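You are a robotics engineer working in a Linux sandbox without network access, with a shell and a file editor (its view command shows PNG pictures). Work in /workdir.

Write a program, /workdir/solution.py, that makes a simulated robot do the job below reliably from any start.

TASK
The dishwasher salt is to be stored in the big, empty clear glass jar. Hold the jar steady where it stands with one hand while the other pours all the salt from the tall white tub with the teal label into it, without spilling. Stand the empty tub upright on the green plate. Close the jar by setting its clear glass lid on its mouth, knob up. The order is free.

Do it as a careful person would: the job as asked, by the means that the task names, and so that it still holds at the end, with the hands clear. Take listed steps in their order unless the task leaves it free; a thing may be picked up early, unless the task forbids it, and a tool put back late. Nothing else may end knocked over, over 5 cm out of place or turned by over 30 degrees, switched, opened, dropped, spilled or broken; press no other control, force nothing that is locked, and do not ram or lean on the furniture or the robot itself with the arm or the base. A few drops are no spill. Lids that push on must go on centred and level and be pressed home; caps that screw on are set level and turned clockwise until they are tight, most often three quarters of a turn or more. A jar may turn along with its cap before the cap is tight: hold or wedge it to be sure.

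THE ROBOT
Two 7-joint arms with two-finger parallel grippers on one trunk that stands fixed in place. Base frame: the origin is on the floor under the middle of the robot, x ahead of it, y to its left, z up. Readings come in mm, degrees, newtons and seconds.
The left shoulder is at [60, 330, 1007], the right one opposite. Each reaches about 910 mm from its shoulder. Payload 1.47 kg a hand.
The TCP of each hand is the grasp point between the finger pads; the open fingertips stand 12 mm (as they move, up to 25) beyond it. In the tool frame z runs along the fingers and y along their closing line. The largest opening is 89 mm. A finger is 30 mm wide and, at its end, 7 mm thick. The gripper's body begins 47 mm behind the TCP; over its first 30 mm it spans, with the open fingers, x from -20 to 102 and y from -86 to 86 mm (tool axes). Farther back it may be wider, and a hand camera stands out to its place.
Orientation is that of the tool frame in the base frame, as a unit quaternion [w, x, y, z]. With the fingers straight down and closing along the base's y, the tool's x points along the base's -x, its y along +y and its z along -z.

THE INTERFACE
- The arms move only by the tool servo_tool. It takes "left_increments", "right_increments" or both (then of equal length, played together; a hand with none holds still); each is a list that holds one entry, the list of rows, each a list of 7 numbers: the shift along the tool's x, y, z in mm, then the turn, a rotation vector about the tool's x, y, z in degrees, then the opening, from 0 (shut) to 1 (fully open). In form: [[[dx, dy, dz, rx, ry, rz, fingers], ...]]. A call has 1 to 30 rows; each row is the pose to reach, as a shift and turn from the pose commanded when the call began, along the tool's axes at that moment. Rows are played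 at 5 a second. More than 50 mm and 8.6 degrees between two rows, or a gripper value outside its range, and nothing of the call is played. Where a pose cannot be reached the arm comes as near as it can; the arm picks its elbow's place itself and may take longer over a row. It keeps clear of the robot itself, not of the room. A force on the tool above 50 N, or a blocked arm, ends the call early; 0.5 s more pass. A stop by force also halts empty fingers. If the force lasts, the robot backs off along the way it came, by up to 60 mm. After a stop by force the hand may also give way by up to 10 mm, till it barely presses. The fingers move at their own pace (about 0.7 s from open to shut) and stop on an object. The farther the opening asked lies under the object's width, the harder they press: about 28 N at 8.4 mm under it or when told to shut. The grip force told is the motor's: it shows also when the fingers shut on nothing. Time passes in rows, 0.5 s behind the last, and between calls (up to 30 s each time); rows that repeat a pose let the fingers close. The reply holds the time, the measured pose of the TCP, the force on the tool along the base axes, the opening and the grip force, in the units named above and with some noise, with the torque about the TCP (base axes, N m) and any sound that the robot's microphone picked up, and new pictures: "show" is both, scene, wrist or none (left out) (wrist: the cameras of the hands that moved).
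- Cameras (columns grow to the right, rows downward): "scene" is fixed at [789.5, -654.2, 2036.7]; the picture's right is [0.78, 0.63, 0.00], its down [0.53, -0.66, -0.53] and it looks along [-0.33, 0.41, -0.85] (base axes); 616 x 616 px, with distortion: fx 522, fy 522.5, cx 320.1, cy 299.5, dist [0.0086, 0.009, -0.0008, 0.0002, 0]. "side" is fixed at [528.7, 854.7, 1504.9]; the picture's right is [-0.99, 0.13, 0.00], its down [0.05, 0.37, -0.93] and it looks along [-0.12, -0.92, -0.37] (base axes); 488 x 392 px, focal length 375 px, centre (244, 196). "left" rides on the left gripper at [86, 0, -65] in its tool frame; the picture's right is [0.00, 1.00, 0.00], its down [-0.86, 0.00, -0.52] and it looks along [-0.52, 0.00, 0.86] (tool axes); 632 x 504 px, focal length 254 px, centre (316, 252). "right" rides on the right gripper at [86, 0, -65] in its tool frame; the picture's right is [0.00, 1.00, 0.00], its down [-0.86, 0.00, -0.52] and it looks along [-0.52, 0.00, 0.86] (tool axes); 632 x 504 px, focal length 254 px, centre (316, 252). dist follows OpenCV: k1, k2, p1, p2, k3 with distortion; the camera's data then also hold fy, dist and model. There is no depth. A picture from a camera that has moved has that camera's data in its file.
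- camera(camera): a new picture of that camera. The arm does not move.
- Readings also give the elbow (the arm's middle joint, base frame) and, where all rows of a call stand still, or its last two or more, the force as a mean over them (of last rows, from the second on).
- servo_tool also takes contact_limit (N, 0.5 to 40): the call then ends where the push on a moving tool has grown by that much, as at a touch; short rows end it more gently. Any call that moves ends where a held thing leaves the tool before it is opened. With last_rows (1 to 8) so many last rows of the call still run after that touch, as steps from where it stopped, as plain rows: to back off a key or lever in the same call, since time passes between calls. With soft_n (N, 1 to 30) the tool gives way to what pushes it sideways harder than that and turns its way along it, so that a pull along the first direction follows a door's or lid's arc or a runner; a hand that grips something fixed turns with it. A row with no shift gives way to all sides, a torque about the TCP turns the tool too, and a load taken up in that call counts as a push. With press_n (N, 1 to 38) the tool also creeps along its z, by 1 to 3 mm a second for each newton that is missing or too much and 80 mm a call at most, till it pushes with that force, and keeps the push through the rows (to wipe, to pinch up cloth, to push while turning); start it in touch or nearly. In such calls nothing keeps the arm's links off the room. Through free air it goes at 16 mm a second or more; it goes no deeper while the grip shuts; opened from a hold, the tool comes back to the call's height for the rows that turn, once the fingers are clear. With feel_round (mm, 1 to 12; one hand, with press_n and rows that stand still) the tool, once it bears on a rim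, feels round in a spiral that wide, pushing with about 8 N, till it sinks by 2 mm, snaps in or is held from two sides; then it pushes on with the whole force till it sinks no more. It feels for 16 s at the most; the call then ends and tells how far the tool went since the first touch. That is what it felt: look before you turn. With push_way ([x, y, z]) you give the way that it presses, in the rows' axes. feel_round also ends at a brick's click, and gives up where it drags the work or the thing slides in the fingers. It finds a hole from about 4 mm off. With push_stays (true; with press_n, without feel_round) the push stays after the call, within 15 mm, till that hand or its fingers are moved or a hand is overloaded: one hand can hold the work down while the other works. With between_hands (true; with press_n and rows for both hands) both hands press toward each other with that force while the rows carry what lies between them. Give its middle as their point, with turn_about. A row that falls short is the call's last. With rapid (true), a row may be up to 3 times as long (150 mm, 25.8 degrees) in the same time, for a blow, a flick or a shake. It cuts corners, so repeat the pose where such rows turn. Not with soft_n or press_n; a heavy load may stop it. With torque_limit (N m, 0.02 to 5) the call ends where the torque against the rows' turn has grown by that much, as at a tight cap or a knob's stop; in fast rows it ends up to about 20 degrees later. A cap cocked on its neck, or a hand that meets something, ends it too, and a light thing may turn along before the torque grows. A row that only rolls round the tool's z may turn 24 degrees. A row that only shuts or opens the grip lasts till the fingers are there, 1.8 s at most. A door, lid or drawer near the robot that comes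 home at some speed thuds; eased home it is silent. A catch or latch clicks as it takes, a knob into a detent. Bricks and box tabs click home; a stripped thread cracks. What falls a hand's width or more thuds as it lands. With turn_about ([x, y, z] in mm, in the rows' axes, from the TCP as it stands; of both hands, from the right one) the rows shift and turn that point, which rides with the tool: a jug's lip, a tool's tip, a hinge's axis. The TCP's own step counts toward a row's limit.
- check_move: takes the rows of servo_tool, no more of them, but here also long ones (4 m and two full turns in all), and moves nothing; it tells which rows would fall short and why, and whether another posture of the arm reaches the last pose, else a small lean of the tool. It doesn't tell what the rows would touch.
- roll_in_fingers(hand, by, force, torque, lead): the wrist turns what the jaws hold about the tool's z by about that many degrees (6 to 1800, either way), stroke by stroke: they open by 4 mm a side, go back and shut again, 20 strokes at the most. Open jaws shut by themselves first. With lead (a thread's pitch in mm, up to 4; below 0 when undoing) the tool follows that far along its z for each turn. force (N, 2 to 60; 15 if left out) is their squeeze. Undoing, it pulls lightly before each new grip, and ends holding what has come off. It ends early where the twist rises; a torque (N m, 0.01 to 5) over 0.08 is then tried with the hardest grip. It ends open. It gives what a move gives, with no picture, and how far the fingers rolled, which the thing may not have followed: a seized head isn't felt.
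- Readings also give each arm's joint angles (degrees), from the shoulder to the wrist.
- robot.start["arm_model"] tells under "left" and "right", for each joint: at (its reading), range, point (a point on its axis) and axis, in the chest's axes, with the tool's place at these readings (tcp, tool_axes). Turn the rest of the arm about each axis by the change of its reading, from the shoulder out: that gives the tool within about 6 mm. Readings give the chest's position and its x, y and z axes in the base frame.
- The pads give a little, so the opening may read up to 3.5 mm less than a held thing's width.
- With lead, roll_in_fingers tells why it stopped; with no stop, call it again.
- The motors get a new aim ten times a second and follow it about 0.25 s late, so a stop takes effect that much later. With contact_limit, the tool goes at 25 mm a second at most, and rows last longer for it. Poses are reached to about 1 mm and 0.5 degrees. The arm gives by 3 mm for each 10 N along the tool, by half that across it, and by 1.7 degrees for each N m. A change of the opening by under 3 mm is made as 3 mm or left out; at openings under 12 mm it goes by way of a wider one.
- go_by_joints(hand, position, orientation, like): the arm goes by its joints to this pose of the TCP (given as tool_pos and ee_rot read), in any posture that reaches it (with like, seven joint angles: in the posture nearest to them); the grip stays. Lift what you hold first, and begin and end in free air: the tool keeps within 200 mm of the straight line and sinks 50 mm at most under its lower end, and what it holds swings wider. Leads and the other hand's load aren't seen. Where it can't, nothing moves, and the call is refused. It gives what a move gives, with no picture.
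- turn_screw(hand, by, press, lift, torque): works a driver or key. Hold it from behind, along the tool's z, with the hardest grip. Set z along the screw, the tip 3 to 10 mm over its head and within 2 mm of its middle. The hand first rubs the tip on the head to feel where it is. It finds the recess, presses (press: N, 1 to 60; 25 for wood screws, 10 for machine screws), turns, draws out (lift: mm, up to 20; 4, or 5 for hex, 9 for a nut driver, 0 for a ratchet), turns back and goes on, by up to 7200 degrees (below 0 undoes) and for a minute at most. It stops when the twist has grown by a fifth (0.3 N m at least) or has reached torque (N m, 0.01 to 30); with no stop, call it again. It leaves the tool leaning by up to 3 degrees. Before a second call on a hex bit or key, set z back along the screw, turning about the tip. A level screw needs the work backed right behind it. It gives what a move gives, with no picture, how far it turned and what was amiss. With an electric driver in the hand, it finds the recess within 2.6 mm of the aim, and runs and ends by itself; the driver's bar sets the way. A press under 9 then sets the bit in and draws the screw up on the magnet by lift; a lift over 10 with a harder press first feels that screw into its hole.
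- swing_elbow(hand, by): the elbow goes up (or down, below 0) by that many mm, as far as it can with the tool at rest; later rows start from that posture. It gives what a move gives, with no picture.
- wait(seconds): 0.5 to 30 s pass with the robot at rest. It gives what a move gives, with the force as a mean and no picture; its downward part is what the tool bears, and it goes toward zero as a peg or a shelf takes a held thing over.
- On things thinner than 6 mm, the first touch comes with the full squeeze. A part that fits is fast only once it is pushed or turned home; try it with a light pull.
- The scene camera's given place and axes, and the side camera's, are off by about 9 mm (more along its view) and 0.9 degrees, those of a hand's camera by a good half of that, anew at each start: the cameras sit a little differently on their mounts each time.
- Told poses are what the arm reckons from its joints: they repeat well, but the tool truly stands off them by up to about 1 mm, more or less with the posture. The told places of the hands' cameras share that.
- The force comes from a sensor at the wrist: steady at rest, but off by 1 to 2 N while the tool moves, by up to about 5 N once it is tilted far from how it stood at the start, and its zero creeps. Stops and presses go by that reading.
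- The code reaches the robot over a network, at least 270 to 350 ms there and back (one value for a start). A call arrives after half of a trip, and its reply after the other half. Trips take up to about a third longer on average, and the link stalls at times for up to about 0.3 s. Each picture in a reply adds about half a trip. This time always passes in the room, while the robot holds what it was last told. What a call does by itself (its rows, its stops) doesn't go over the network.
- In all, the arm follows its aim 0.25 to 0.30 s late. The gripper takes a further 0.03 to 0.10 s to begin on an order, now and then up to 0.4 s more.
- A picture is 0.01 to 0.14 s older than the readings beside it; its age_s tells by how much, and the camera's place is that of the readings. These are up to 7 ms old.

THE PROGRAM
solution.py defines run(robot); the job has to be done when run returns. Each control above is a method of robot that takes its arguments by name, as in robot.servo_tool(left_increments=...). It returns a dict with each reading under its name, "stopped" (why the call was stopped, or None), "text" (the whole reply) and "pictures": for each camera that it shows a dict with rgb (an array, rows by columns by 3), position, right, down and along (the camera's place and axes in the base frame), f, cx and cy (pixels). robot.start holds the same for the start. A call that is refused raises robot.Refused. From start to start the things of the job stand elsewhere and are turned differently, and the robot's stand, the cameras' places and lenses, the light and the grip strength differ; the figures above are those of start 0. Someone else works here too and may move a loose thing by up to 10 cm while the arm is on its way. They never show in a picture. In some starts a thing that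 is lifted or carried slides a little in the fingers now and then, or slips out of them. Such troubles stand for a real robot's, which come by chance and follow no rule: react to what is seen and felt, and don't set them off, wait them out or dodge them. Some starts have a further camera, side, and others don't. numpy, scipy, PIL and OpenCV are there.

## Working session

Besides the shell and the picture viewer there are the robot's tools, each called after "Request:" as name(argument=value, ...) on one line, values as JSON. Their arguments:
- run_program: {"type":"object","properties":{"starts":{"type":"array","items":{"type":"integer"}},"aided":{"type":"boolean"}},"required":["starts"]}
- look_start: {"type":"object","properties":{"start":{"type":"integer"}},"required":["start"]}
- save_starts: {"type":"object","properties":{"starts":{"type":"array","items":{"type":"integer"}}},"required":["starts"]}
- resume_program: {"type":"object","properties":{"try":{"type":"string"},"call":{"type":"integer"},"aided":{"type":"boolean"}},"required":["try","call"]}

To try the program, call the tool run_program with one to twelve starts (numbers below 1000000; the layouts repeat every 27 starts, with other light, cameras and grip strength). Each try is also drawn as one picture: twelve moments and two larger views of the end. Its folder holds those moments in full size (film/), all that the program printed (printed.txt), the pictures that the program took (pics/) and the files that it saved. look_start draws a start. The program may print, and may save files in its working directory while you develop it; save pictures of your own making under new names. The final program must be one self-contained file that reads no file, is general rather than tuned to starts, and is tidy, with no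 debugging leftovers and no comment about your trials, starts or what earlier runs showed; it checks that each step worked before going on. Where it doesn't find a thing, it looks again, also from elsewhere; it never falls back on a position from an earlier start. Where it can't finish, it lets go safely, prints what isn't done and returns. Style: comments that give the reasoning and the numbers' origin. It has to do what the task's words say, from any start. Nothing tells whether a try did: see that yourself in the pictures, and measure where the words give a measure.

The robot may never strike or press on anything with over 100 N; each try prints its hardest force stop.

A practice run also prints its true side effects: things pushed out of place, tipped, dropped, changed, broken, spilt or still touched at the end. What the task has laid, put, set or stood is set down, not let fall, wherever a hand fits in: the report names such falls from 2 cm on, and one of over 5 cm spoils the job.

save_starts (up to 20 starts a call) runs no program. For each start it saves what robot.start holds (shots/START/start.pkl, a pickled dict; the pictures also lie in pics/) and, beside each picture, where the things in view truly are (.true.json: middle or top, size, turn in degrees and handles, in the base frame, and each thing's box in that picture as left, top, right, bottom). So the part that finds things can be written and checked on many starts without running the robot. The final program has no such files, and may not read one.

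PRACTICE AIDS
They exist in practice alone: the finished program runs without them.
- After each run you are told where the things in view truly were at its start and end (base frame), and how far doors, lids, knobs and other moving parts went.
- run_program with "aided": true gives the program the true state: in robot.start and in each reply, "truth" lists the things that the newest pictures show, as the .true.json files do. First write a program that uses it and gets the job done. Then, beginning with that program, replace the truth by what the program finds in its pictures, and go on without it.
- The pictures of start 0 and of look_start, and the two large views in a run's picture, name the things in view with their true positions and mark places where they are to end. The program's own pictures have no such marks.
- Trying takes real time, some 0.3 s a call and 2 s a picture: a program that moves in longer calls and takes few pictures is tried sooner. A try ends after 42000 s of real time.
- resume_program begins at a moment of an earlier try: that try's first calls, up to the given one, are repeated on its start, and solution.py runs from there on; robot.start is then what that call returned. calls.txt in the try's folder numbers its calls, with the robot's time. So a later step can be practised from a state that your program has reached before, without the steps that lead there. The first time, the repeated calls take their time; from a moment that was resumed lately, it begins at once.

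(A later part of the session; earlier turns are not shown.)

```bash
cd /workdir; ls; ls dev runs src; cat dev/mk.sh; cat dev/hook.py; cat src/a_base.py
```

```text
dev
pics
runs
shots
solution.py
src
start0
v
dev:
common.py
data.py
draw.py
ds.pkl
fcal.pkl
fcal.py
geo.py
geo2.py
geo3.py
hook.py
ikt.py
kin.py
mk.sh
p0.py
p1.py
p2.py
p3.py
prof.py
sol.py
t1.py
t2.py
t3.py
t4.py
view0.py
x1.py
x2.py
x3.py
x4.py
x5.py
xbase.py
xgeo.py

runs:
003_start7
004_start7
005_start6
006_start0
006_start1
006_start10
006_start11
006_start12
006_start13
006_start2
006_start3
006_start4
006_start5
006_start8
006_start9
007_start14
007_start15
007_start16
007_start17
007_start18
007_start19
007_start20
007_start21
007_start22
007_start23
007_start24
007_start26
008_start0
008_start1
008_start10
008_start15
008_start18
008_start19
008_start20
008_start21
008_start26
008_start8
009_start14
009_start18
009_start20
009_start21
010_start20
011_start20

src:
a_base.py
b_arm.py
c_job.py
cd /workdir; cat src/a_base.py src/b_arm.py src/c_job.py > dev/sol.py; cat dev/sol.py "$@" > solution.py; python -c "import ast;ast.parse(open('/workdir/solution.py').read())"


# ---- development only
import pickle, sys
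_run = run
class _Spy:
    def __init__(s, robot): s.r=robot; s.start=robot.start; s.Refused=robot.Refused; s.log=[('start',None,robot.start)]; s.last=dict(robot.start); s.n=0
    def __getattr__(s, name):
        f=getattr(s.r,name)
        def call(**kw):
            r=f(**kw); s.n+=1; s.last.update(r)
            fr=sys._getframe(1); names=[]
            while fr and len(names)<6 and fr.f_code.co_name!='run': names.append(fr.f_code.co_name); fr=fr.f_back
            tag='<'.join(names)
            if name=='camera': s.log.append((tag,kw['camera'],dict(s.last),s.n)); print(s.n,'camera',kw['camera'],len(s.log)-1,tag)
            else:
                h=kw.get('hand') or ('left' if 'left_increments' in kw else 'right')
                print(s.n,name,h,r['time_s'],r[h+'_tool_pos'],'F',r[h+'_ft_force'],'w',r[h+'_gripper_width'],r[h+'_grasp_force'],'q',[round(a) for a in r[h+'_joint angles']],tag,r['stopped'] or '')
                extra=[l for l in r['text'].split('\n') if l.split(':')[0] not in r and l.strip()]
                if extra: print('     TEXT',extra)
            return r
        return call
def _trace(name):
    f=globals()[name]
    def g(*a,**k):
        r=f(*a,**k)
        if name=='best_fit': print('     fit',np.round(r[0],1),round(float(r[1]),2))
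        elif name=='locate': print('     locate',a[1].name,None if r is None else np.round(r,1))
        return r
    globals()[name]=g
_trace('best_fit'); _trace('locate')
def run(robot):
    real=sys.stdout; sys.stdout=open('out.txt','w',buffering=1); spy=_Spy(robot)
    try: _run(spy)
    finally:
        sys.stdout=real; pickle.dump(spy.log,open('log.pkl','wb'))
        print(''.join(l for l in open('out.txt') if not l[:1].isdigit() and not l.startswith('  '))[:600])
"""Pour the salt into the glass jar, stand the tub on the green plate and close the jar.

The left hand pinches the jar's lip while the right hand pours; then the right hand puts the
tub away and the left hand sets the lid on. All four things are round, so each is found by
matching its rings to the edges in the wrist cameras' pictures, first from high above and then
again on the way down, because someone may move it meanwhile.

Lengths are in mm and angles in degrees. A pose is a 4 x 4 matrix in the base frame. A thing's
frame has its origin in the middle of its foot, z along its axis and x away from the hand.
"""
import itertools

import cv2
import numpy as np
from scipy.optimize import least_squares
from scipy.spatial.transform import Rotation

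X, Y, Z = np.eye(3)


class Trouble(Exception):
    """A step did not work."""


# ------------------------------------------------------------------------------------ geometry

def unit(v):
    return v / np.linalg.norm(v, axis=-1, keepdims=True)


def spin(axis, angle):
    """Rotation matrix about a unit axis."""
    x, y, z = axis
    k = np.array([[0, -z, y], [z, 0, -x], [-y, x, 0]])
    return np.eye(3) + np.sin(np.radians(angle)) * k + (1 - np.cos(np.radians(angle))) * k @ k


def pose(place=(0, 0, 0), axes=np.eye(3)):
    m = np.eye(4)
    m[:3, :3], m[:3, 3] = axes, place
    return m


def shift(x=0.0, y=0.0, z=0.0):
    return pose((x, y, z))


def turn(axis, angle):
    return pose(axes=spin(axis, angle))


def upright(foot, heading):
    """Frame of a thing that stands at foot and is taken along that compass heading."""
    return pose(foot, spin(Z, heading))


def pitched(pitch):
    """Tool axes that point along x and down by pitch, with the camera on top."""
    return spin(Y, pitch) @ np.column_stack([Z, -Y, X])


def place_of(m):
    return m[:3, 3]


def rotation_vector(axes):
    return Rotation.from_matrix(axes).as_rotvec(degrees=True)


def apart(a, b):
    """Distance and angle between two poses."""
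    return (np.linalg.norm(place_of(a) - place_of(b)),
            np.linalg.norm(rotation_vector(a[:3, :3].T @ b[:3, :3])))


def line(a, b, step=40.0, sweep=7.0):
    """Poses from a (left out) to b, within the 50 mm and 8.6 degrees that a row may take."""
    distance, angle = apart(a, b)
    count = int(max(1, np.ceil(distance / step), np.ceil(angle / sweep)))
    twist = rotation_vector(a[:3, :3].T @ b[:3, :3])
    return [pose(place_of(a) + (place_of(b) - place_of(a)) * part,
                 a[:3, :3] @ Rotation.from_rotvec(twist * part, degrees=True).as_matrix())
            for part in np.arange(1, count + 1) / count]


def through(poses, **steps):
    """Straight lines from each of the poses to the next."""
    return [p for a, b in zip(poses, poses[1:]) for p in line(a, b, **steps)]


# ---------------------------------------------------------------------------- the things' sizes

COUNTER = 914.0       # height of the counter top, a standard 36 inches
TUB_HEIGHT, TUB_RADIUS = 130.0, 39.0
JAR_HEIGHT = 220.0
PLATE_WELL = 6.0      # the plate's flat middle lies this far over the counter
LID_SEAT = 210.0      # the skirt of the seated lid hangs 10 mm down into the neck
# The jar's outline as (radius, height): belly, neck and flared lip, measured from the side.
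JAR_OUTLINE = np.array([(68, 0), (92, 90), (93, 120), (90, 150), (80, 168), (61, 185), (60, 208),
                        (66, 217), (66, 220)], float)


class Shape:
    """The rings that a round thing shows, measured in close pictures of it.

    Each ring is (radius, height, step, edge). step weighs brightness that rises outward (below
    0: falls), edge weighs a contrast of either sign, for rings whose look depends on what lies
    behind them. A match runs from about 0.2 for clutter to 0.7; sure lies between the two.
    """

    def __init__(self, name, rings, sure, green=False):
        self.name, self.rings, self.sure, self.green = name, np.array(rings, float), sure, green


JAR = Shape("jar", [(57, 205, -1, .5), (62, 208, .7, .5), (57, 195, 0, .5), (65, 218, 0, .5)], .3)
LID = Shape("lid", [(68, 12, 1, .5), (52.5, 10, -.7, .3), (56.5, 10, .5, .3),
                    (20, 58, .3, 0), (17, 58, -.3, 0)], .38)
TUB = Shape("tub", [(37, 130, 1, .5), (41, 130, -.6, .3)], .4)
PLATE = Shape("green plate", [(99, 17, -1, 0)], .35, green=True)
# Between the fingers the tub is so near that its 2 mm wall shows as two separate edges.
TUB_NEAR = Shape("tub", [(38, 130, .5, 1), (40, 130, 0, 1)], .35)


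# -------------------------------------------------------------------------------------- vision

def sample(image, pixels):
    """Interpolated values at (column, row) positions of any shape; 0 outside the image."""
    flat = pixels.reshape(-1, 2).astype(np.float32)
    block = np.pad(flat, ((0, -len(flat) % 1024), (0, 0))).reshape(-1, 1024, 2)
    values = cv2.remap(image, block, None, cv2.INTER_LINEAR).reshape(-1, *image.shape[2:])
    return values[:len(flat)].reshape(pixels.shape[:-1] + image.shape[2:])


def told_camera(picture):
    axes = np.column_stack([picture["right"], picture["down"], picture["along"]])
    return pose(picture["position"], Rotation.from_matrix(axes).as_matrix())


def small_move(six):
    return pose(six[:3], Rotation.from_rotvec(six[3:], degrees=True).as_matrix())


class View:
    """A wrist camera's picture, with the camera's pose corrected for how it sits on its mount."""

    def __init__(self, picture, correction):
        self.rgb = picture["rgb"].astype(np.float32)
        self.grey = self.rgb.mean(2)
        self.camera = told_camera(picture) @ correction
        self.focal = picture["f"]
        self.centre = np.array([picture["cx"], picture["cy"]]) - 0.5
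        self.fields = {}

    def project(self, points):
        local = (points - place_of(self.camera)) @ self.camera[:3, :3]
        return local[..., :2] / np.maximum(local[..., 2:], 1) * self.focal + self.centre

    def edges(self, green):
        """Per pixel the gradient, cut to length 1 at most, and whether the pixel counts.

        The cut lets faint glass weigh as much as hard shadows. The black fingers are left out.
        """
        if green not in self.fields:
            if green:
                excess = self.rgb[..., 1] - self.rgb[..., ::2].max(2)
                image = np.clip(excess / (self.rgb[..., 1] + 20) / 0.25, 0.2, 1)
            else:
                image = np.log(self.grey + 20)
            image = cv2.GaussianBlur(image, (0, 0), 2.0 if green else 0.9)
            gradient = np.dstack([cv2.Scharr(image, -1, 1, 0), cv2.Scharr(image, -1, 0, 1)]) / 32
            length = np.linalg.norm(gradient, axis=2, keepdims=True)
            grain = 0.1 if green else 1.5 * np.median(length[:len(length) // 2])
            counts = np.ones_like(length)
            if not green:
                black = cv2.blur(self.grey, (3, 3)) < 0.3 * np.percentile(self.grey, 75)
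                counts[cv2.dilate(black.astype(np.uint8), np.ones((7, 7), np.uint8)) > 0] = 0
            self.fields[green] = np.dstack([gradient / np.hypot(length, grain) * counts, counts])
        return self.fields[green]

    def match(self, shape, frames, points=90):
        """How well the shape's rings lie on edges, for each of the frames (n x 4 x 4)."""
        angle = np.tile(np.linspace(0, 2 * np.pi, points, endpoint=False), len(shape.rings))
        radius, height, step, edge = np.repeat(shape.rings, points, axis=0).T
        cos, sin = np.cos(angle), np.sin(angle)
        spots = np.float32([radius * cos, radius * sin, height, np.ones_like(cos)])
        tangents = np.float32([-sin, cos])
        weight = np.abs(step) + edge
        local = (np.linalg.inv(self.camera) @ frames)[:, :3].astype(np.float32)
        scores = []
        for part in np.array_split(local, len(local) // 2000 + 1):
            spot, tangent = part @ spots, part[..., :2] @ tangents
            flat = spot[:, :2] / np.maximum(spot[:, 2:], 1)
            way = unit((tangent[:, :2] - flat * tangent[:, 2:]).transpose(0, 2, 1) + 1e-9)
            seen = sample(self.edges(shape.green), flat.transpose(0, 2, 1) * self.focal + self.centre)
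            across = seen[..., 1] * way[..., 0] - seen[..., 0] * way[..., 1]
            along = seen[..., 0] * way[..., 0] + seen[..., 1] * way[..., 1]
            # Up to a quarter of the rings may be hidden at no cost.
            scores.append((across @ step + (across ** 2 - along ** 2) @ edge)
                          / np.maximum(seen[..., 2] @ weight, 0.75 * weight.sum()))
        return np.concatenate(scores)


def grid(*axes):
    return np.stack(np.meshgrid(*axes, indexing="ij"), -1).reshape(-1, len(axes))


def best_fit(score, reach, step):
    """Maximise score(parameters, points) within +-reach: a grid, then its peaks refined."""
    step = np.array(step, float)
    coarse = grid(*[np.arange(-(r // s), r // s + 1) * s for r, s in zip(reach, step)])
    scores = score(coarse, 24)
    around = grid(*[np.arange(-2, 3)] * len(step)) * step
    fits = []
    for _ in range(8):
        best = coarse[scores.argmax()]
        scores[(np.abs(coarse - best) < 3.5 * step).all(1)] = -1
        for scale in (0.5, 0.2, 0.08):
            near = best + around * scale
            fine = score(near, 90)
            best = near[fine.argmax()]
        fits.append((best, fine.max()))
    return max(fits, key=lambda fit: fit[1])


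def locate(views, shape, near, reach, step=2.0):
    """Foot of the thing that stands within reach (x, y) of near, at its height; None if not seen.

    Of several views the best three count: a mug or a dish that mimics a ring in one view stands
    at another height, so the other views don't agree with it.
    """
    def score(offsets, points):
        frames = np.tile(pose(near), (len(offsets), 1, 1))
        frames[:, :2, 3] += offsets
        return np.sort([view.match(shape, frames, points) for view in views], axis=0)[-3:].mean(0)

    offset, match = best_fit(score, reach, (step, step))
    return near + np.append(offset, 0) if match >= shape.sure else None


def locate_held(view, shape, expected):
    """Frame of a thing between the fingers; None if not seen.

    The flat pads let it slide along its x and z and swing about its y. The swing is taken
    about the first ring's middle, where it is least mixed up with the slide.
    """
    pivot = shift(z=shape.rings[0, 1])

    def frames(moves):
        local = np.tile(np.eye(4), (len(moves), 1, 1))
        local[:, :3, 3] = moves[:, :3]
        local[:, :3, :3] = Rotation.from_rotvec(moves[:, 3:] * Y, degrees=True).as_matrix()
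        return expected @ pivot @ local @ np.linalg.inv(pivot)

    move, match = best_fit(lambda moves, points: view.match(shape, frames(moves), points),
                           (24, 1.5, 24, 15), (1.5, 1.5, 1.5, 3))
    return frames(move[None])[0] if match >= shape.sure else None


# The outline of the fully open +y finger as the wrist camera sees it: straight edges in tool
# axes, fitted to pictures of the gripper (half of the 89 mm opening, 30 mm wide, tip at 12 mm).
FINGER_EDGES = np.array([((-11, 44.45, 12.17), (11, 44.45, 12.17)),
                         ((-14.9, 44.45, 8), (-14.9, 44.45, -20)),
                         ((15, 47, 11.55), (15, 50.5, 11.55)),
                         ((15, 51.6, 10), (15, 51.6, -2)),
                         ((15, 52.6, -9), (15, 52.6, -23))])


def tie_points(pictures):
    """For each pair of pictures: the told cameras and the rays to the specks that both show."""
    sift, found = cv2.SIFT_create(contrastThreshold=0.01), []
    for picture in pictures:
        view = View(picture, np.eye(4))
        specks, looks = sift.detectAndCompute(view.grey.astype(np.uint8), view.edges(False)[..., 2].astype(np.uint8))
        flat = (cv2.KeyPoint_convert(specks) - view.centre) / view.focal
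        found.append((view.camera, np.column_stack([flat, np.ones(len(flat))]), looks))
    ties = []
    for (camera_a, rays_a, looks_a), (camera_b, rays_b, looks_b) in itertools.combinations(found, 2):
        pairs = np.array([(best.queryIdx, best.trainIdx) for best, second
                          in cv2.BFMatcher().knnMatch(looks_a, looks_b, k=2)
                          if best.distance < 0.7 * second.distance], int).reshape(-1, 2)
        rays = unit(rays_a[pairs[:, 0]]), unit(rays_b[pairs[:, 1]])
        # What rides with the hand keeps its ray, and a mismatch is off by more than any mount.
        good = ((np.linalg.norm(rays[0] - rays[1], axis=1) > 0.05)
                & (np.abs(ray_gaps(camera_a, camera_b, *rays)) < 0.015))
        ties.append((camera_a, camera_b, rays[0][good], rays[1][good]))
    return ties


def ray_gaps(camera_a, camera_b, rays_a, rays_b):
    """The angle (radians) by which each pair of rays fails to meet."""
    across = unit(np.cross(place_of(camera_b) - place_of(camera_a), rays_a @ camera_a[:3, :3].T))
    return (across * (rays_b @ camera_b[:3, :3].T)).sum(1)


def mount_correction(pictures, tool):
    """How the wrist camera really sits, from where its own open fingers show in the pictures.

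    The told place is some 5 mm off, as much as the play between the fingers and the tub.
    tool is the tool's pose in the first picture. The brightest value of each pixel is used, so
    that the black fingers stand out even where one picture has something dark behind them.
    """
    view = View(pictures[0], np.eye(4))
    grey = np.max([cv2.GaussianBlur(p["rgb"].mean(2).astype(np.float32), (0, 0), 0.7)
                   for p in pictures], axis=0)
    spots, ways, insides = [], [], []
    for mirror, (a, b) in itertools.product(([1, 1, 1], [1, -1, 1]), FINGER_EDGES):
        for spot in np.linspace(a, b, max(5, int(np.linalg.norm(b - a) / 1.5))):
            spots.append(spot * mirror)
            ways.append(unit(b - a) * mirror)
            insides.append(np.multiply((0, 47, -5), mirror))
    spots = np.array(spots)

    def pixels(points, six):
        m = np.linalg.inv(view.camera @ small_move(six)) @ tool
        local = points @ m[:3, :3].T + place_of(m)
        return local[..., :2] / local[..., 2:] * view.focal + view.centre

    six = np.zeros(6)
    told = pixels(spots, six)
    outward = unit(pixels(spots + 0.1 * np.array(ways), six) - told)[:, ::-1] * [1, -1]
    outward *= np.sign(((told - pixels(np.array(insides), six)) * outward).sum(1))[:, None]

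    # First the shift alone, on a grid; moving the camera is moving the fingers the other way.
    shifts = grid(*[np.arange(-18, 19.0)] * 3)
    tried = pixels(spots[::3] - (shifts @ view.camera[:3, :3].T @ tool[:3, :3])[:, None], six)
    capped = np.minimum(grey, 120)
    contrast = sample(capped, tried + 2.5 * outward[::3]) - sample(capped, tried - 2.5 * outward[::3])
    six[:3] = shifts[contrast.mean(1).argmax()]

    ties = tie_points(pictures[1:])

    def misfit(s, found, clear):
        gaps = [ray_gaps(a @ small_move(s), b @ small_move(s), *rays) for a, b, *rays in ties]
        return np.r_[((pixels(spots, s) - found) * outward).sum(1)[clear] / 0.5,
                     np.concatenate(gaps) * view.focal / 0.3, s[:3] / 4, s[3:] / 0.4]

    # Then all six, to the steepest rise across each edge, with a weak pull to the told pose.
    for reach in (4, 2, 2):
        offsets = np.arange(-reach, reach + 0.01, 0.125)
        scan = pixels(spots, six)[:, None] + outward[:, None] * offsets[:, None]
        rise = sample(grey, scan + 0.75 * outward[:, None]) - sample(grey, scan - 0.75 * outward[:, None])
        found, clear = scan[np.arange(len(scan)), rise.argmax(1)], rise.max(1) > 15
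        six = least_squares(misfit, six, args=(found, clear), loss="soft_l1").x
    return small_move(six)
```

```bash
cd /workdir; cat src/b_arm.py; cat src/c_job.py
```

```text
# ---------------------------------------------------------------------------------------- arms

class Chain:
    """An arm's joints, to tell beforehand whether the servo can follow a path."""

    def __init__(self, start, hand):
        model, chest = start["arm_model"][hand], np.array(start["chest position"])
        axes = np.array(start["chest axes"])
        self.at, self.limits = np.array(model["at"]), np.array(model["range"])
        self.points = np.array(model["point"]) @ axes + chest
        self.axes = unit(np.array(model["axis"]) @ axes)
        self.tool = pose(np.array(model["tcp"]) @ axes + chest,
                         Rotation.from_matrix((np.array(model["tool_axes"]) @ axes).T).as_matrix())
        self.shoulder = self.points[1]

    def forward(self, joints):
        """The tool's pose, and a point and the direction of each joint's axis."""
        m, points, axes = np.eye(4), [], []
        for point, axis, angle in zip(self.points, self.axes, joints - self.at):
            points.append(m[:3, :3] @ point + place_of(m))
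            axes.append(m[:3, :3] @ axis)
            turned = spin(axis, angle)
            m = m @ pose(point - turned @ point, turned)
        return m @ self.tool, np.array(points), np.array(axes)

    def solve(self, goal, joints, swivel=None):
        """Joint angles for the goal by least steps from joints, as the servo finds them, or None.

        With swivel the elbow is also turned that far about the line from shoulder to wrist,
        from straight up toward the arm's own side. A radian weighs as much as 300 mm.
        """
        joints = np.array(joints, float)
        for _ in range(20 if swivel is None else 80):
            tool, points, axes = self.forward(joints)
            error = np.r_[place_of(goal) - place_of(tool),
                          300 * np.radians(rotation_vector(goal[:3, :3] @ tool[:3, :3].T))]
            jacobian = np.vstack([np.cross(axes, place_of(tool) - points).T, 300 * axes.T])
            if swivel is not None:
                elbow, wrist = points[3] - points[0], points[4] - points[0]
                out = np.sign(self.shoulder[1]) * unit(np.cross(Z, wrist))
                up = unit(Z - unit(wrist) * unit(wrist)[2])
                now = np.arctan2(elbow @ out, elbow @ up)
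                way = out * np.cos(now) - up * np.sin(now)
                moves = [np.cross(axes, points[k] - points) @ way * (np.arange(7) < k) for k in (3, 4)]
                error = np.append(error, (np.radians(swivel) - now) * np.hypot(elbow @ out, elbow @ up))
                jacobian = np.vstack([jacobian, moves[0] - moves[1] * (elbow @ wrist) / (wrist @ wrist)])
            if np.linalg.norm(error) < 0.5:
                return joints
            damped = jacobian @ jacobian.T + 400 * np.eye(len(error))
            change = np.degrees(jacobian.T @ np.linalg.solve(damped, error))
            joints = np.clip(joints + change * min(1, 20 / np.abs(change).max()),
                             self.limits[:, 0] + 2, self.limits[:, 1] - 2)
        return None

    def follow(self, joints, poses):
        """Joint angles after straight lines through the poses, or None if the arm falls short."""
        for goal in through([self.forward(joints)[0], *poses]):
            joints = self.solve(goal, joints)
            if joints is None:
                break
        return joints


def gripper_balls(width):
    """The hand as balls (x, y, z, radius) in tool axes: fingers, links, body, camera, wrist."""
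    tip, side = 12 + 13 * (1 - (width / 89) ** 2), width / 2
    rods = [((0, -30, -67), (0, 30, -67), 21), ((0, -22, -100), (0, 22, -100), 33),
            ((0, -15, -130), (0, 15, -130), 38), ((-45, 0, -95), (-45, 0, -115), 19),
            ((92, 0, -76), (92, 0, -77), 22), ((0, 0, -160), (0, 0, -250), 44)]
    for s in (1, -1):
        rods += [((x, s * (side + 4), tip - 4), (x, s * (side + 5), tip - 35), 5) for x in (-11, 0, 11)]
        for x in (-8, 8):
            knuckle = (x, s * (side + 32), tip - 72)
            rods += [((x, s * (side + 10), tip - 44), knuckle, 10), (knuckle, (x, s * 45, -88), 10)]
    return np.array([(*spot, r) for a, b, r in rods
                     for spot in np.linspace(a, b, int(np.linalg.norm(np.subtract(b, a)) / r) + 2)])


def jar_clearance(poses, width, jar):
    """Least gap between the hand, opened to width, and the jar along the poses."""
    balls, poses = gripper_balls(width), np.array(through(poses, step=15))
    spots = balls[:, :3] @ poses[:, :3, :3].transpose(0, 2, 1) + poses[:, None, :3, 3] - jar
    radius, height = np.hypot(spots[..., 0], spots[..., 1]), spots[..., 2]
    wall = np.vstack([np.linspace(a, b, 12) for a, b in zip(JAR_OUTLINE, JAR_OUTLINE[1:])])
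    gap = np.hypot(np.maximum(radius[..., None] - wall[:, 0], 0), height[..., None] - wall[:, 1]).min(-1)
    return (gap - balls[:, 3]).min()


class Hand:
    """One arm with its gripper and camera. readings is shared by both hands and kept fresh."""

    def __init__(self, robot, readings, name):
        self.robot, self.readings, self.name = robot, readings, name
        self.chain = Chain(robot.start, name)
        self.opening = 1.0
        self.correction = np.eye(4)
        self.start_pose = self.pose
        self.mount = np.linalg.inv(self.pose) @ told_camera(robot.start["pictures"][name])

    def reading(self, key):
        return np.array(self.readings[f"{self.name}_{key}"], float)

    @property
    def pose(self):
        return pose(self.reading("tool_pos"),
                    Rotation.from_quat(np.roll(self.reading("ee_rot"), -1)).as_matrix())

    @property
    def width(self):
        return float(self.reading("gripper_width"))

    def bearing(self, point):
        """Compass heading from the shoulder to the point, the easiest one for the wrist."""
        way = point - self.chain.shoulder
        return np.degrees(np.arctan2(way[1], way[0]))

    def can_follow(self, poses):
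        return self.chain.follow(self.reading("joint angles"), poses) is not None

    def picture(self):
        return self.robot.camera(camera=self.name)["pictures"][self.name]

    def look(self):
        return View(self.picture(), self.correction)

    def play(self, poses, **options):
        """Servo through the poses, one a row; returns why it was stopped, or None."""
        for first in range(0, len(poses), 30):
            steps = np.linalg.inv(self.pose) @ np.array(poses[first:first + 30])
            rows = [[*map(float, place_of(s)), *map(float, rotation_vector(s[:3, :3])), self.opening]
                    for s in steps]
            self.readings.update(self.robot.servo_tool(**{f"{self.name}_increments": [rows]}, **options))
            if self.readings["stopped"]:
                return self.readings["stopped"]
        return None

    def move(self, *poses, **steps):
        """Go through free air in straight lines, and make sure that the hand got there."""
        if len(poses) == 1 and max(apart(self.pose, poses[0])) < 0.5:
            return
        stopped = self.play(through([self.pose, *poses], **steps))
        if not stopped and max(apart(self.pose, poses[-1])) > 3:
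            stopped = self.play(line(self.pose, poses[-1], **steps))
        if stopped or max(apart(self.pose, poses[-1])) > 5:
            raise Trouble(f"the {self.name} hand did not get where it should: {stopped or 'out of reach'}")

    def rise(self):
        self.move(raised(self.pose), step=25)

    def feel(self, goal, step):
        """Go slowly toward the goal; True if something was met on the way.

        The force reading wanders by up to 2 N in motion, so the limit is 3 N and a touch counts
        only when a second try gets no further.
        """
        touch = None
        for _ in range(5):
            if not self.play(line(self.pose, goal, step), contact_limit=3):
                return False
            if touch is not None and apart(self.pose, touch)[0] < 1.5:
                break
            touch = self.pose
        return True

    def fingers(self, width, **options):
        """Open or shut to this width where the hand stands."""
        self.opening = min(1.0, width / 89)
        self.play([self.pose] * 4, **options)

    def go_by_joints(self, goal, seed, swivel):
        """Go to a pose high in the air, in the posture near seed that has this elbow swivel."""
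        joints = self.chain.solve(goal, seed, swivel)
        self.readings.update(self.robot.go_by_joints(
            hand=self.name, position=place_of(goal).tolist(),
            orientation=np.roll(Rotation.from_matrix(goal[:3, :3]).as_quat(), 1).tolist(),
            like=[float(angle) for angle in (seed if joints is None else joints)]))


# ------------------------------------------------------------------------------ grips and paths

HIGH = COUNTER + 310   # at this height a hand, and the tub or lid in it, passes over the open jar
# Places (x, |y|, z) from which the wrist cameras survey the counter, as high as the arms reach.
# They don't lie on one line, so that the three pictures also give the camera's tilt.
STATIONS = np.array([(525, 290, 1295), (500, 200, 1200), (525, 110, 1285)], float)
# Elbow postures to start from: joint angles near them and the swivel. The right elbow stands well
# out, which leaves its wrist the whole roll of the pour.
POSTURES = {"left": ((0, 0, 0, 90, 0, 60, 0), 30), "right": ((-60, 50, 70, 120, -60, 40, 90), 60)}
HEADINGS = (0, 15, -15, 30, -30, 45, -45, 60, -60)   # turns away from the easiest heading


class Grip:
    """How a thing is taken: the tool in its frame, the opening before, the width when held."""

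    def __init__(self, shape, near_shape, tool, opening, width, approach):
        self.shape, self.near_shape, self.tool = shape, near_shape, tool
        self.opening, self.width, self.approach = opening, width, approach


# The tub is taken at half height from the side, 5 mm short of its axis to keep the gripper's body
# off it; 20 degrees of pitch lift the wrist off the counter and let the camera look into the tub.
TUB_GRIP = Grip(TUB, TUB_NEAR, pose((-5, 0, 63), pitched(20)), 89, (70, 83), shift(-75, 0, 30))
# The lid is taken by its knob, 37 mm wide at 60 mm height. At 55 degrees of pitch the arm reaches
# far and the camera looks straight down on the lid.
LID_GRIP = Grip(LID, LID, pose((0, 0, 60), pitched(55)) @ shift(z=-8), 67, (30, 42), shift(z=70))
# The jar is wider than the jaws, so they pinch its lip. They lean out by 35 degrees, as the lip's
# flare does, and 25 degrees toward the robot, which leaves the mouth to the other hand.
JAR_GRIP = Grip(JAR, JAR, pose((59, 0, 205), spin(Y, 35) @ np.column_stack([-Y, -X, -Z]) @ spin(Y, 25))
                @ shift(z=-25), 31, (4, 20), None)
PINCH_SIDE = 70        # compass direction from the jar's axis to the pinch: left and a little ahead
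POUR_WAYS = (115, 100, 130, 90)   # compass directions in which the salt may run, best first


def raised(m, height=HIGH):
    return shift(z=max(0.0, height - m[2, 3])) @ m


def pouring(jar, way, tilt):
    """The tub's frame at this tilt of a pour in the compass direction way.

    The tub turns about its lip. The lip stays 22 mm short of the axis of the 114 mm wide mouth,
    as the salt runs out forward, and sinks as far as keeps the tub's foot 10 mm off the jar.
    The hand points 20 degrees off the tilt's axis, toward the jar, so that it stays off the rim.
    """
    above = np.interp(tilt, (0, 30, 45, 60, 75, 95, 120, 135), (150, 100, 72, 50, 36, 20, 20, 30))
    return (upright(jar, way) @ shift(-22, 0, JAR_HEIGHT + above) @ turn(Y, tilt)
            @ shift(-TUB_RADIUS, 0, -TUB_HEIGHT) @ turn(Z, -70))


def salt_left(view, tub):
    """Whether grains show on the tub's floor, which is smooth when it is bare."""
    spots = grid(*[np.arange(-27, 28.0)] * 2, [5.0])
    spots = spots[np.hypot(spots[:, 0], spots[:, 1]) < 27] @ tub[:3, :3].T + place_of(tub)
    image = np.log(view.grey + 20)
    grains = cv2.GaussianBlur(image, (0, 0), 2) - cv2.GaussianBlur(image, (0, 0), 6)
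    return np.percentile(sample(grains, view.project(spots)), 98) > 0.07


# ------------------------------------------------------------------------------------- the job

class Load:
    """A thing in a hand: how it was gripped, where it stood and how the tool sits on it now."""

    def __init__(self, grip, origin, tool):
        self.grip, self.origin, self.tool = grip, origin, np.linalg.inv(origin) @ tool


class Job:
    def __init__(self, robot):
        self.robot = robot
        readings = dict(robot.start)
        self.left, self.right = Hand(robot, readings, "left"), Hand(robot, readings, "right")
        self.feet = {}     # where each thing was last seen standing
        self.loads = {}    # what each hand holds

    # -- looking

    def stations(self, hand, offset=(0, 0, 0)):
        return [pose(place * (1, np.sign(hand.chain.shoulder[1]), 1), pitched(62))
                for place in STATIONS + offset]

    def survey(self):
        """Calibrate both wrist cameras and find the four things."""
        views = []
        for hand in (self.left, self.right):
            pictures, tool = [self.robot.start["pictures"][hand.name]], hand.start_pose
            stations = self.stations(hand)
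            hand.fingers(89)
            hand.go_by_joints(stations[0], *POSTURES[hand.name])
            for station in stations:
                hand.move(station)
                pictures.append(hand.picture())
            hand.move(stations[0])
            hand.correction = mount_correction(pictures, tool)
            views += [View(picture, hand.correction) for picture in pictures[1:]]
        for shape in (JAR, TUB, PLATE, LID):
            if not self.search(views, shape):
                self.look_around(shape)

    def search(self, views, shape):
        """Look for a thing on all of the counter that the arms reach."""
        foot = locate(views, shape, np.array([650, 0, COUNTER]), (300, 720), 4.0)
        if foot is not None:
            self.feet[shape] = foot
        return foot is not None

    def look_around(self, shape):
        """Search again with the hands that are free, from other places each time."""
        for offset in ((0, 0, 0), (70, -50, -30), (-70, 80, 0)):
            views = []
            for hand in (self.left, self.right):
                if hand not in self.loads:
                    stations = [raised(station) for station in self.stations(hand, offset)]
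                    hand.rise()
                    for station in stations:
                        hand.move(station)
                        views.append(hand.look())
                    hand.move(stations[0])
            if views and self.search(views, shape):
                return
        raise Trouble(f"the {shape.name} was not found")

    def track(self, hand, shape, wide=False):
        """Look at a thing again; True if it is still where it was.

        Its old place is tried first, so that a look-alike nearby can't draw the fit away. With
        wide it is then sought as far as someone may have moved it, and after that everywhere.
        """
        views, old = [hand.look()], self.feet[shape]
        foot = locate(views, shape, old, (10, 10))
        if foot is not None:
            self.feet[shape] = foot
            return np.linalg.norm(foot - old) < 10
        if wide:
            foot = locate(views, shape, old, (130, 130))
            if foot is None:
                self.look_around(shape)
            else:
                self.feet[shape] = foot
        return False

    def watch(self, hand):
        """See how the load sits in the fingers now, as it may have slid."""
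        load = self.loads[hand]
        if not self.holds(hand):
            raise Trouble(f"the {load.grip.shape.name} slipped out of the fingers")
        view = hand.look()
        frame = locate_held(view, load.grip.near_shape, hand.pose @ np.linalg.inv(load.tool))
        if frame is not None:
            load.tool = np.linalg.inv(frame) @ hand.pose
        return view

    def holds(self, hand):
        least, most = self.loads[hand].grip.width
        return least < hand.width < most

    # -- taking and putting

    def choose(self, hand, foot, route, width):
        """The heading for a route at this place that the arm can follow, well clear of the jar."""
        options = []
        for heading in hand.bearing(foot) + np.array(HEADINGS):
            poses = [upright(foot, heading) @ step for step in route]
            if hand.can_follow([raised(poses[0]), *poses]):
                gap = jar_clearance([raised(poses[0]), *poses], width, self.feet[JAR])
                if gap > 15:
                    return heading
                options.append((gap, heading))
        if not options or max(options)[0] < 2:
            raise Trouble(f"the {hand.name} hand has no free way")
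        return max(options)[1]

    def approach(self, hand, shape, route, heading, opening):
        """Go down a route, given in the thing's frame, looking at the thing from each stop.

        Where it has moved, the hand goes back up and starts again. Returns the thing's frame.
        """
        for _ in range(6):
            hand.rise()
            frame = upright(self.feet[shape], heading())
            hand.opening = opening / 89
            hand.move(raised(frame @ route[0]))
            for number, step in enumerate(route):
                hand.move(frame @ step)
                if not self.track(hand, shape, wide=number == 0):
                    break
                frame[:3, 3] = self.feet[shape]
            else:
                return frame
        raise Trouble(f"the {shape.name} was not seen from near by")

    def take(self, hand, grip):
        """Grip the tub or the lid and lift it to the carrying height."""
        shape, before = grip.shape, grip.approach @ grip.tool
        route = [shift(z=HIGH - COUNTER - before[2, 3]) @ before, before]
        frame = self.approach(hand, shape, route, opening=grip.opening, heading=lambda: self.choose(
            hand, self.feet[shape], [*route, grip.tool], grip.opening))
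        if hand.feel(frame @ grip.tool, 5):
            raise Trouble(f"the fingers met something on the way to the {shape.name}")
        if locate([hand.look()], grip.near_shape, place_of(frame), (8, 8), 1.0) is None:
            raise Trouble(f"the {shape.name} is not between the fingers")
        hand.fingers(0)
        self.loads[hand] = Load(grip, frame, hand.pose)
        self.watch(hand)
        hand.move(shift(z=30) @ hand.pose, step=8)
        self.watch(hand)
        hand.move(raised(hand.pose), step=20)
        self.watch(hand)

    def lower(self, hand, frame):
        """Lower the load onto the frame; returns how far above it the load came to rest."""
        hand.move(shift(z=25) @ frame @ self.loads[hand].tool, step=20)
        self.watch(hand)
        goal = frame @ self.loads[hand].tool
        hand.move(shift(z=22) @ goal)
        if not hand.feel(shift(z=-15) @ goal, 2):
            return -np.inf
        return hand.pose[2, 3] - goal[2, 3]

    def let_go(self, hand):
        """Open, draw the fingers straight back and go up."""
        load = self.loads.pop(hand, None)
        hand.fingers(load.grip.opening if load else max(hand.width, 89 * hand.opening))
        hand.move(hand.pose @ shift(z=-60), step=12)
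        hand.rise()

    # -- the steps

    def hold_jar(self):
        hand, tool = self.left, JAR_GRIP.tool
        route = [self.overhead(hand, hand.bearing(self.feet[JAR]) - PINCH_SIDE), tool @ shift(z=-50)]
        frame = self.approach(hand, JAR, route, lambda: PINCH_SIDE, JAR_GRIP.opening)
        if hand.feel(frame @ tool, 5):
            raise Trouble("the fingers met something on the way to the jar's lip")
        hand.fingers(0)
        self.loads[hand] = Load(JAR_GRIP, frame, hand.pose)
        if not self.holds(hand):
            raise Trouble("the jar's lip is not between the fingers")

    def overhead(self, hand, heading):
        """The tool, in a thing's frame, with the camera looking straight down from 410 mm."""
        return upright(410 * Z, heading) @ pose(axes=pitched(59)) @ pose(-place_of(hand.mount))

    def pour(self):
        if self.left not in self.loads:
            self.hold_jar()
        hand, jar = self.right, self.feet[JAR]
        self.take(hand, TUB_GRIP)
        load = self.loads[hand]

        def path(way, tilts):
            return [pouring(jar, way, tilt) @ load.tool for tilt in tilts]

        way = next((way for way in POUR_WAYS if hand.can_follow(path(way, range(0, 136, 15)))), None)
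        if way is None:
            raise Trouble("the right arm can't reach the pour")
        for _ in range(3):
            hand.move(*path(way, [0]), step=20)
            # The salt begins to run at about 90 degrees; from 70 on the tub turns 7.5 degrees a second.
            for tilts in (np.arange(4, 41, 4), np.arange(43, 71, 3), np.r_[71.5:135:1.5, [135] * 5]):
                self.watch(hand)
                if not self.holds(self.left):
                    raise Trouble("the jar is no longer held")
                hand.move(*path(way, tilts))
            hand.move(*path(way, range(130, -1, -5)))
            if not salt_left(self.watch(hand), hand.pose @ np.linalg.inv(load.tool)):
                return
        raise Trouble("salt is left in the tub")

    def stand_tub(self):
        hand = self.right
        if self.left in self.loads:
            self.let_go(self.left)
        if hand not in self.loads:
            self.take(hand, TUB_GRIP)
        for _ in range(5):
            well, tool = self.feet[PLATE] + PLATE_WELL * Z, self.loads[hand].tool
            frame = upright(well, self.choose(hand, well, [tool, tool @ shift(z=-60)], 89))
            hand.rise()
            hand.move(raised(frame @ tool), shift(z=40) @ frame @ tool, step=25)
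            seen = locate([self.left.look()], PLATE, self.feet[PLATE], (130, 130), 4.0)
            if seen is not None and np.linalg.norm(seen - self.feet[PLATE]) > 20:
                self.feet[PLATE] = seen
            elif abs(self.lower(hand, frame)) < 4:
                break
        else:
            raise Trouble("the tub found no footing on the plate")
        self.feet[TUB] = well
        self.let_go(hand)
        views = [hand.look()]
        tub, plate = locate(views, TUB, well, (40, 40)), locate(views, PLATE, well - PLATE_WELL * Z, (130, 130), 4.0)
        if tub is None or plate is None or np.linalg.norm((tub - plate)[:2]) > 35:
            raise Trouble("the tub is not seen standing on the plate")
        hand.move(self.stations(hand)[0])

    def close_jar(self):
        hand = self.left
        self.approach(hand, JAR, [self.overhead(hand, 0)], lambda: hand.bearing(self.feet[JAR]), LID_GRIP.opening)
        self.take(hand, LID_GRIP)
        frame = upright(self.feet[JAR] + LID_SEAT * Z, hand.bearing(self.feet[JAR]))
        hand.move(shift(-130, 0, 0) @ shift(z=50) @ frame @ self.loads[hand].tool, step=25)
        self.watch(hand)
        hand.move(shift(z=50) @ frame @ self.loads[hand].tool, step=25)
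        height = self.lower(hand, frame)
        print("lid height", height)
        self.let_go(hand)
        hand.move(upright(self.feet[JAR], hand.bearing(self.feet[JAR])) @ shift(z=30) @ self.overhead(hand, 0))
        locate([hand.look()], LID, place_of(frame), (20, 20))
        hand.move(raised(hand.pose, COUNTER + 350), self.stations(hand)[0])


def run(robot):
    job = Job(robot)
    job.survey()
    job.pour()
    job.stand_tub()
    job.close_jar()
```

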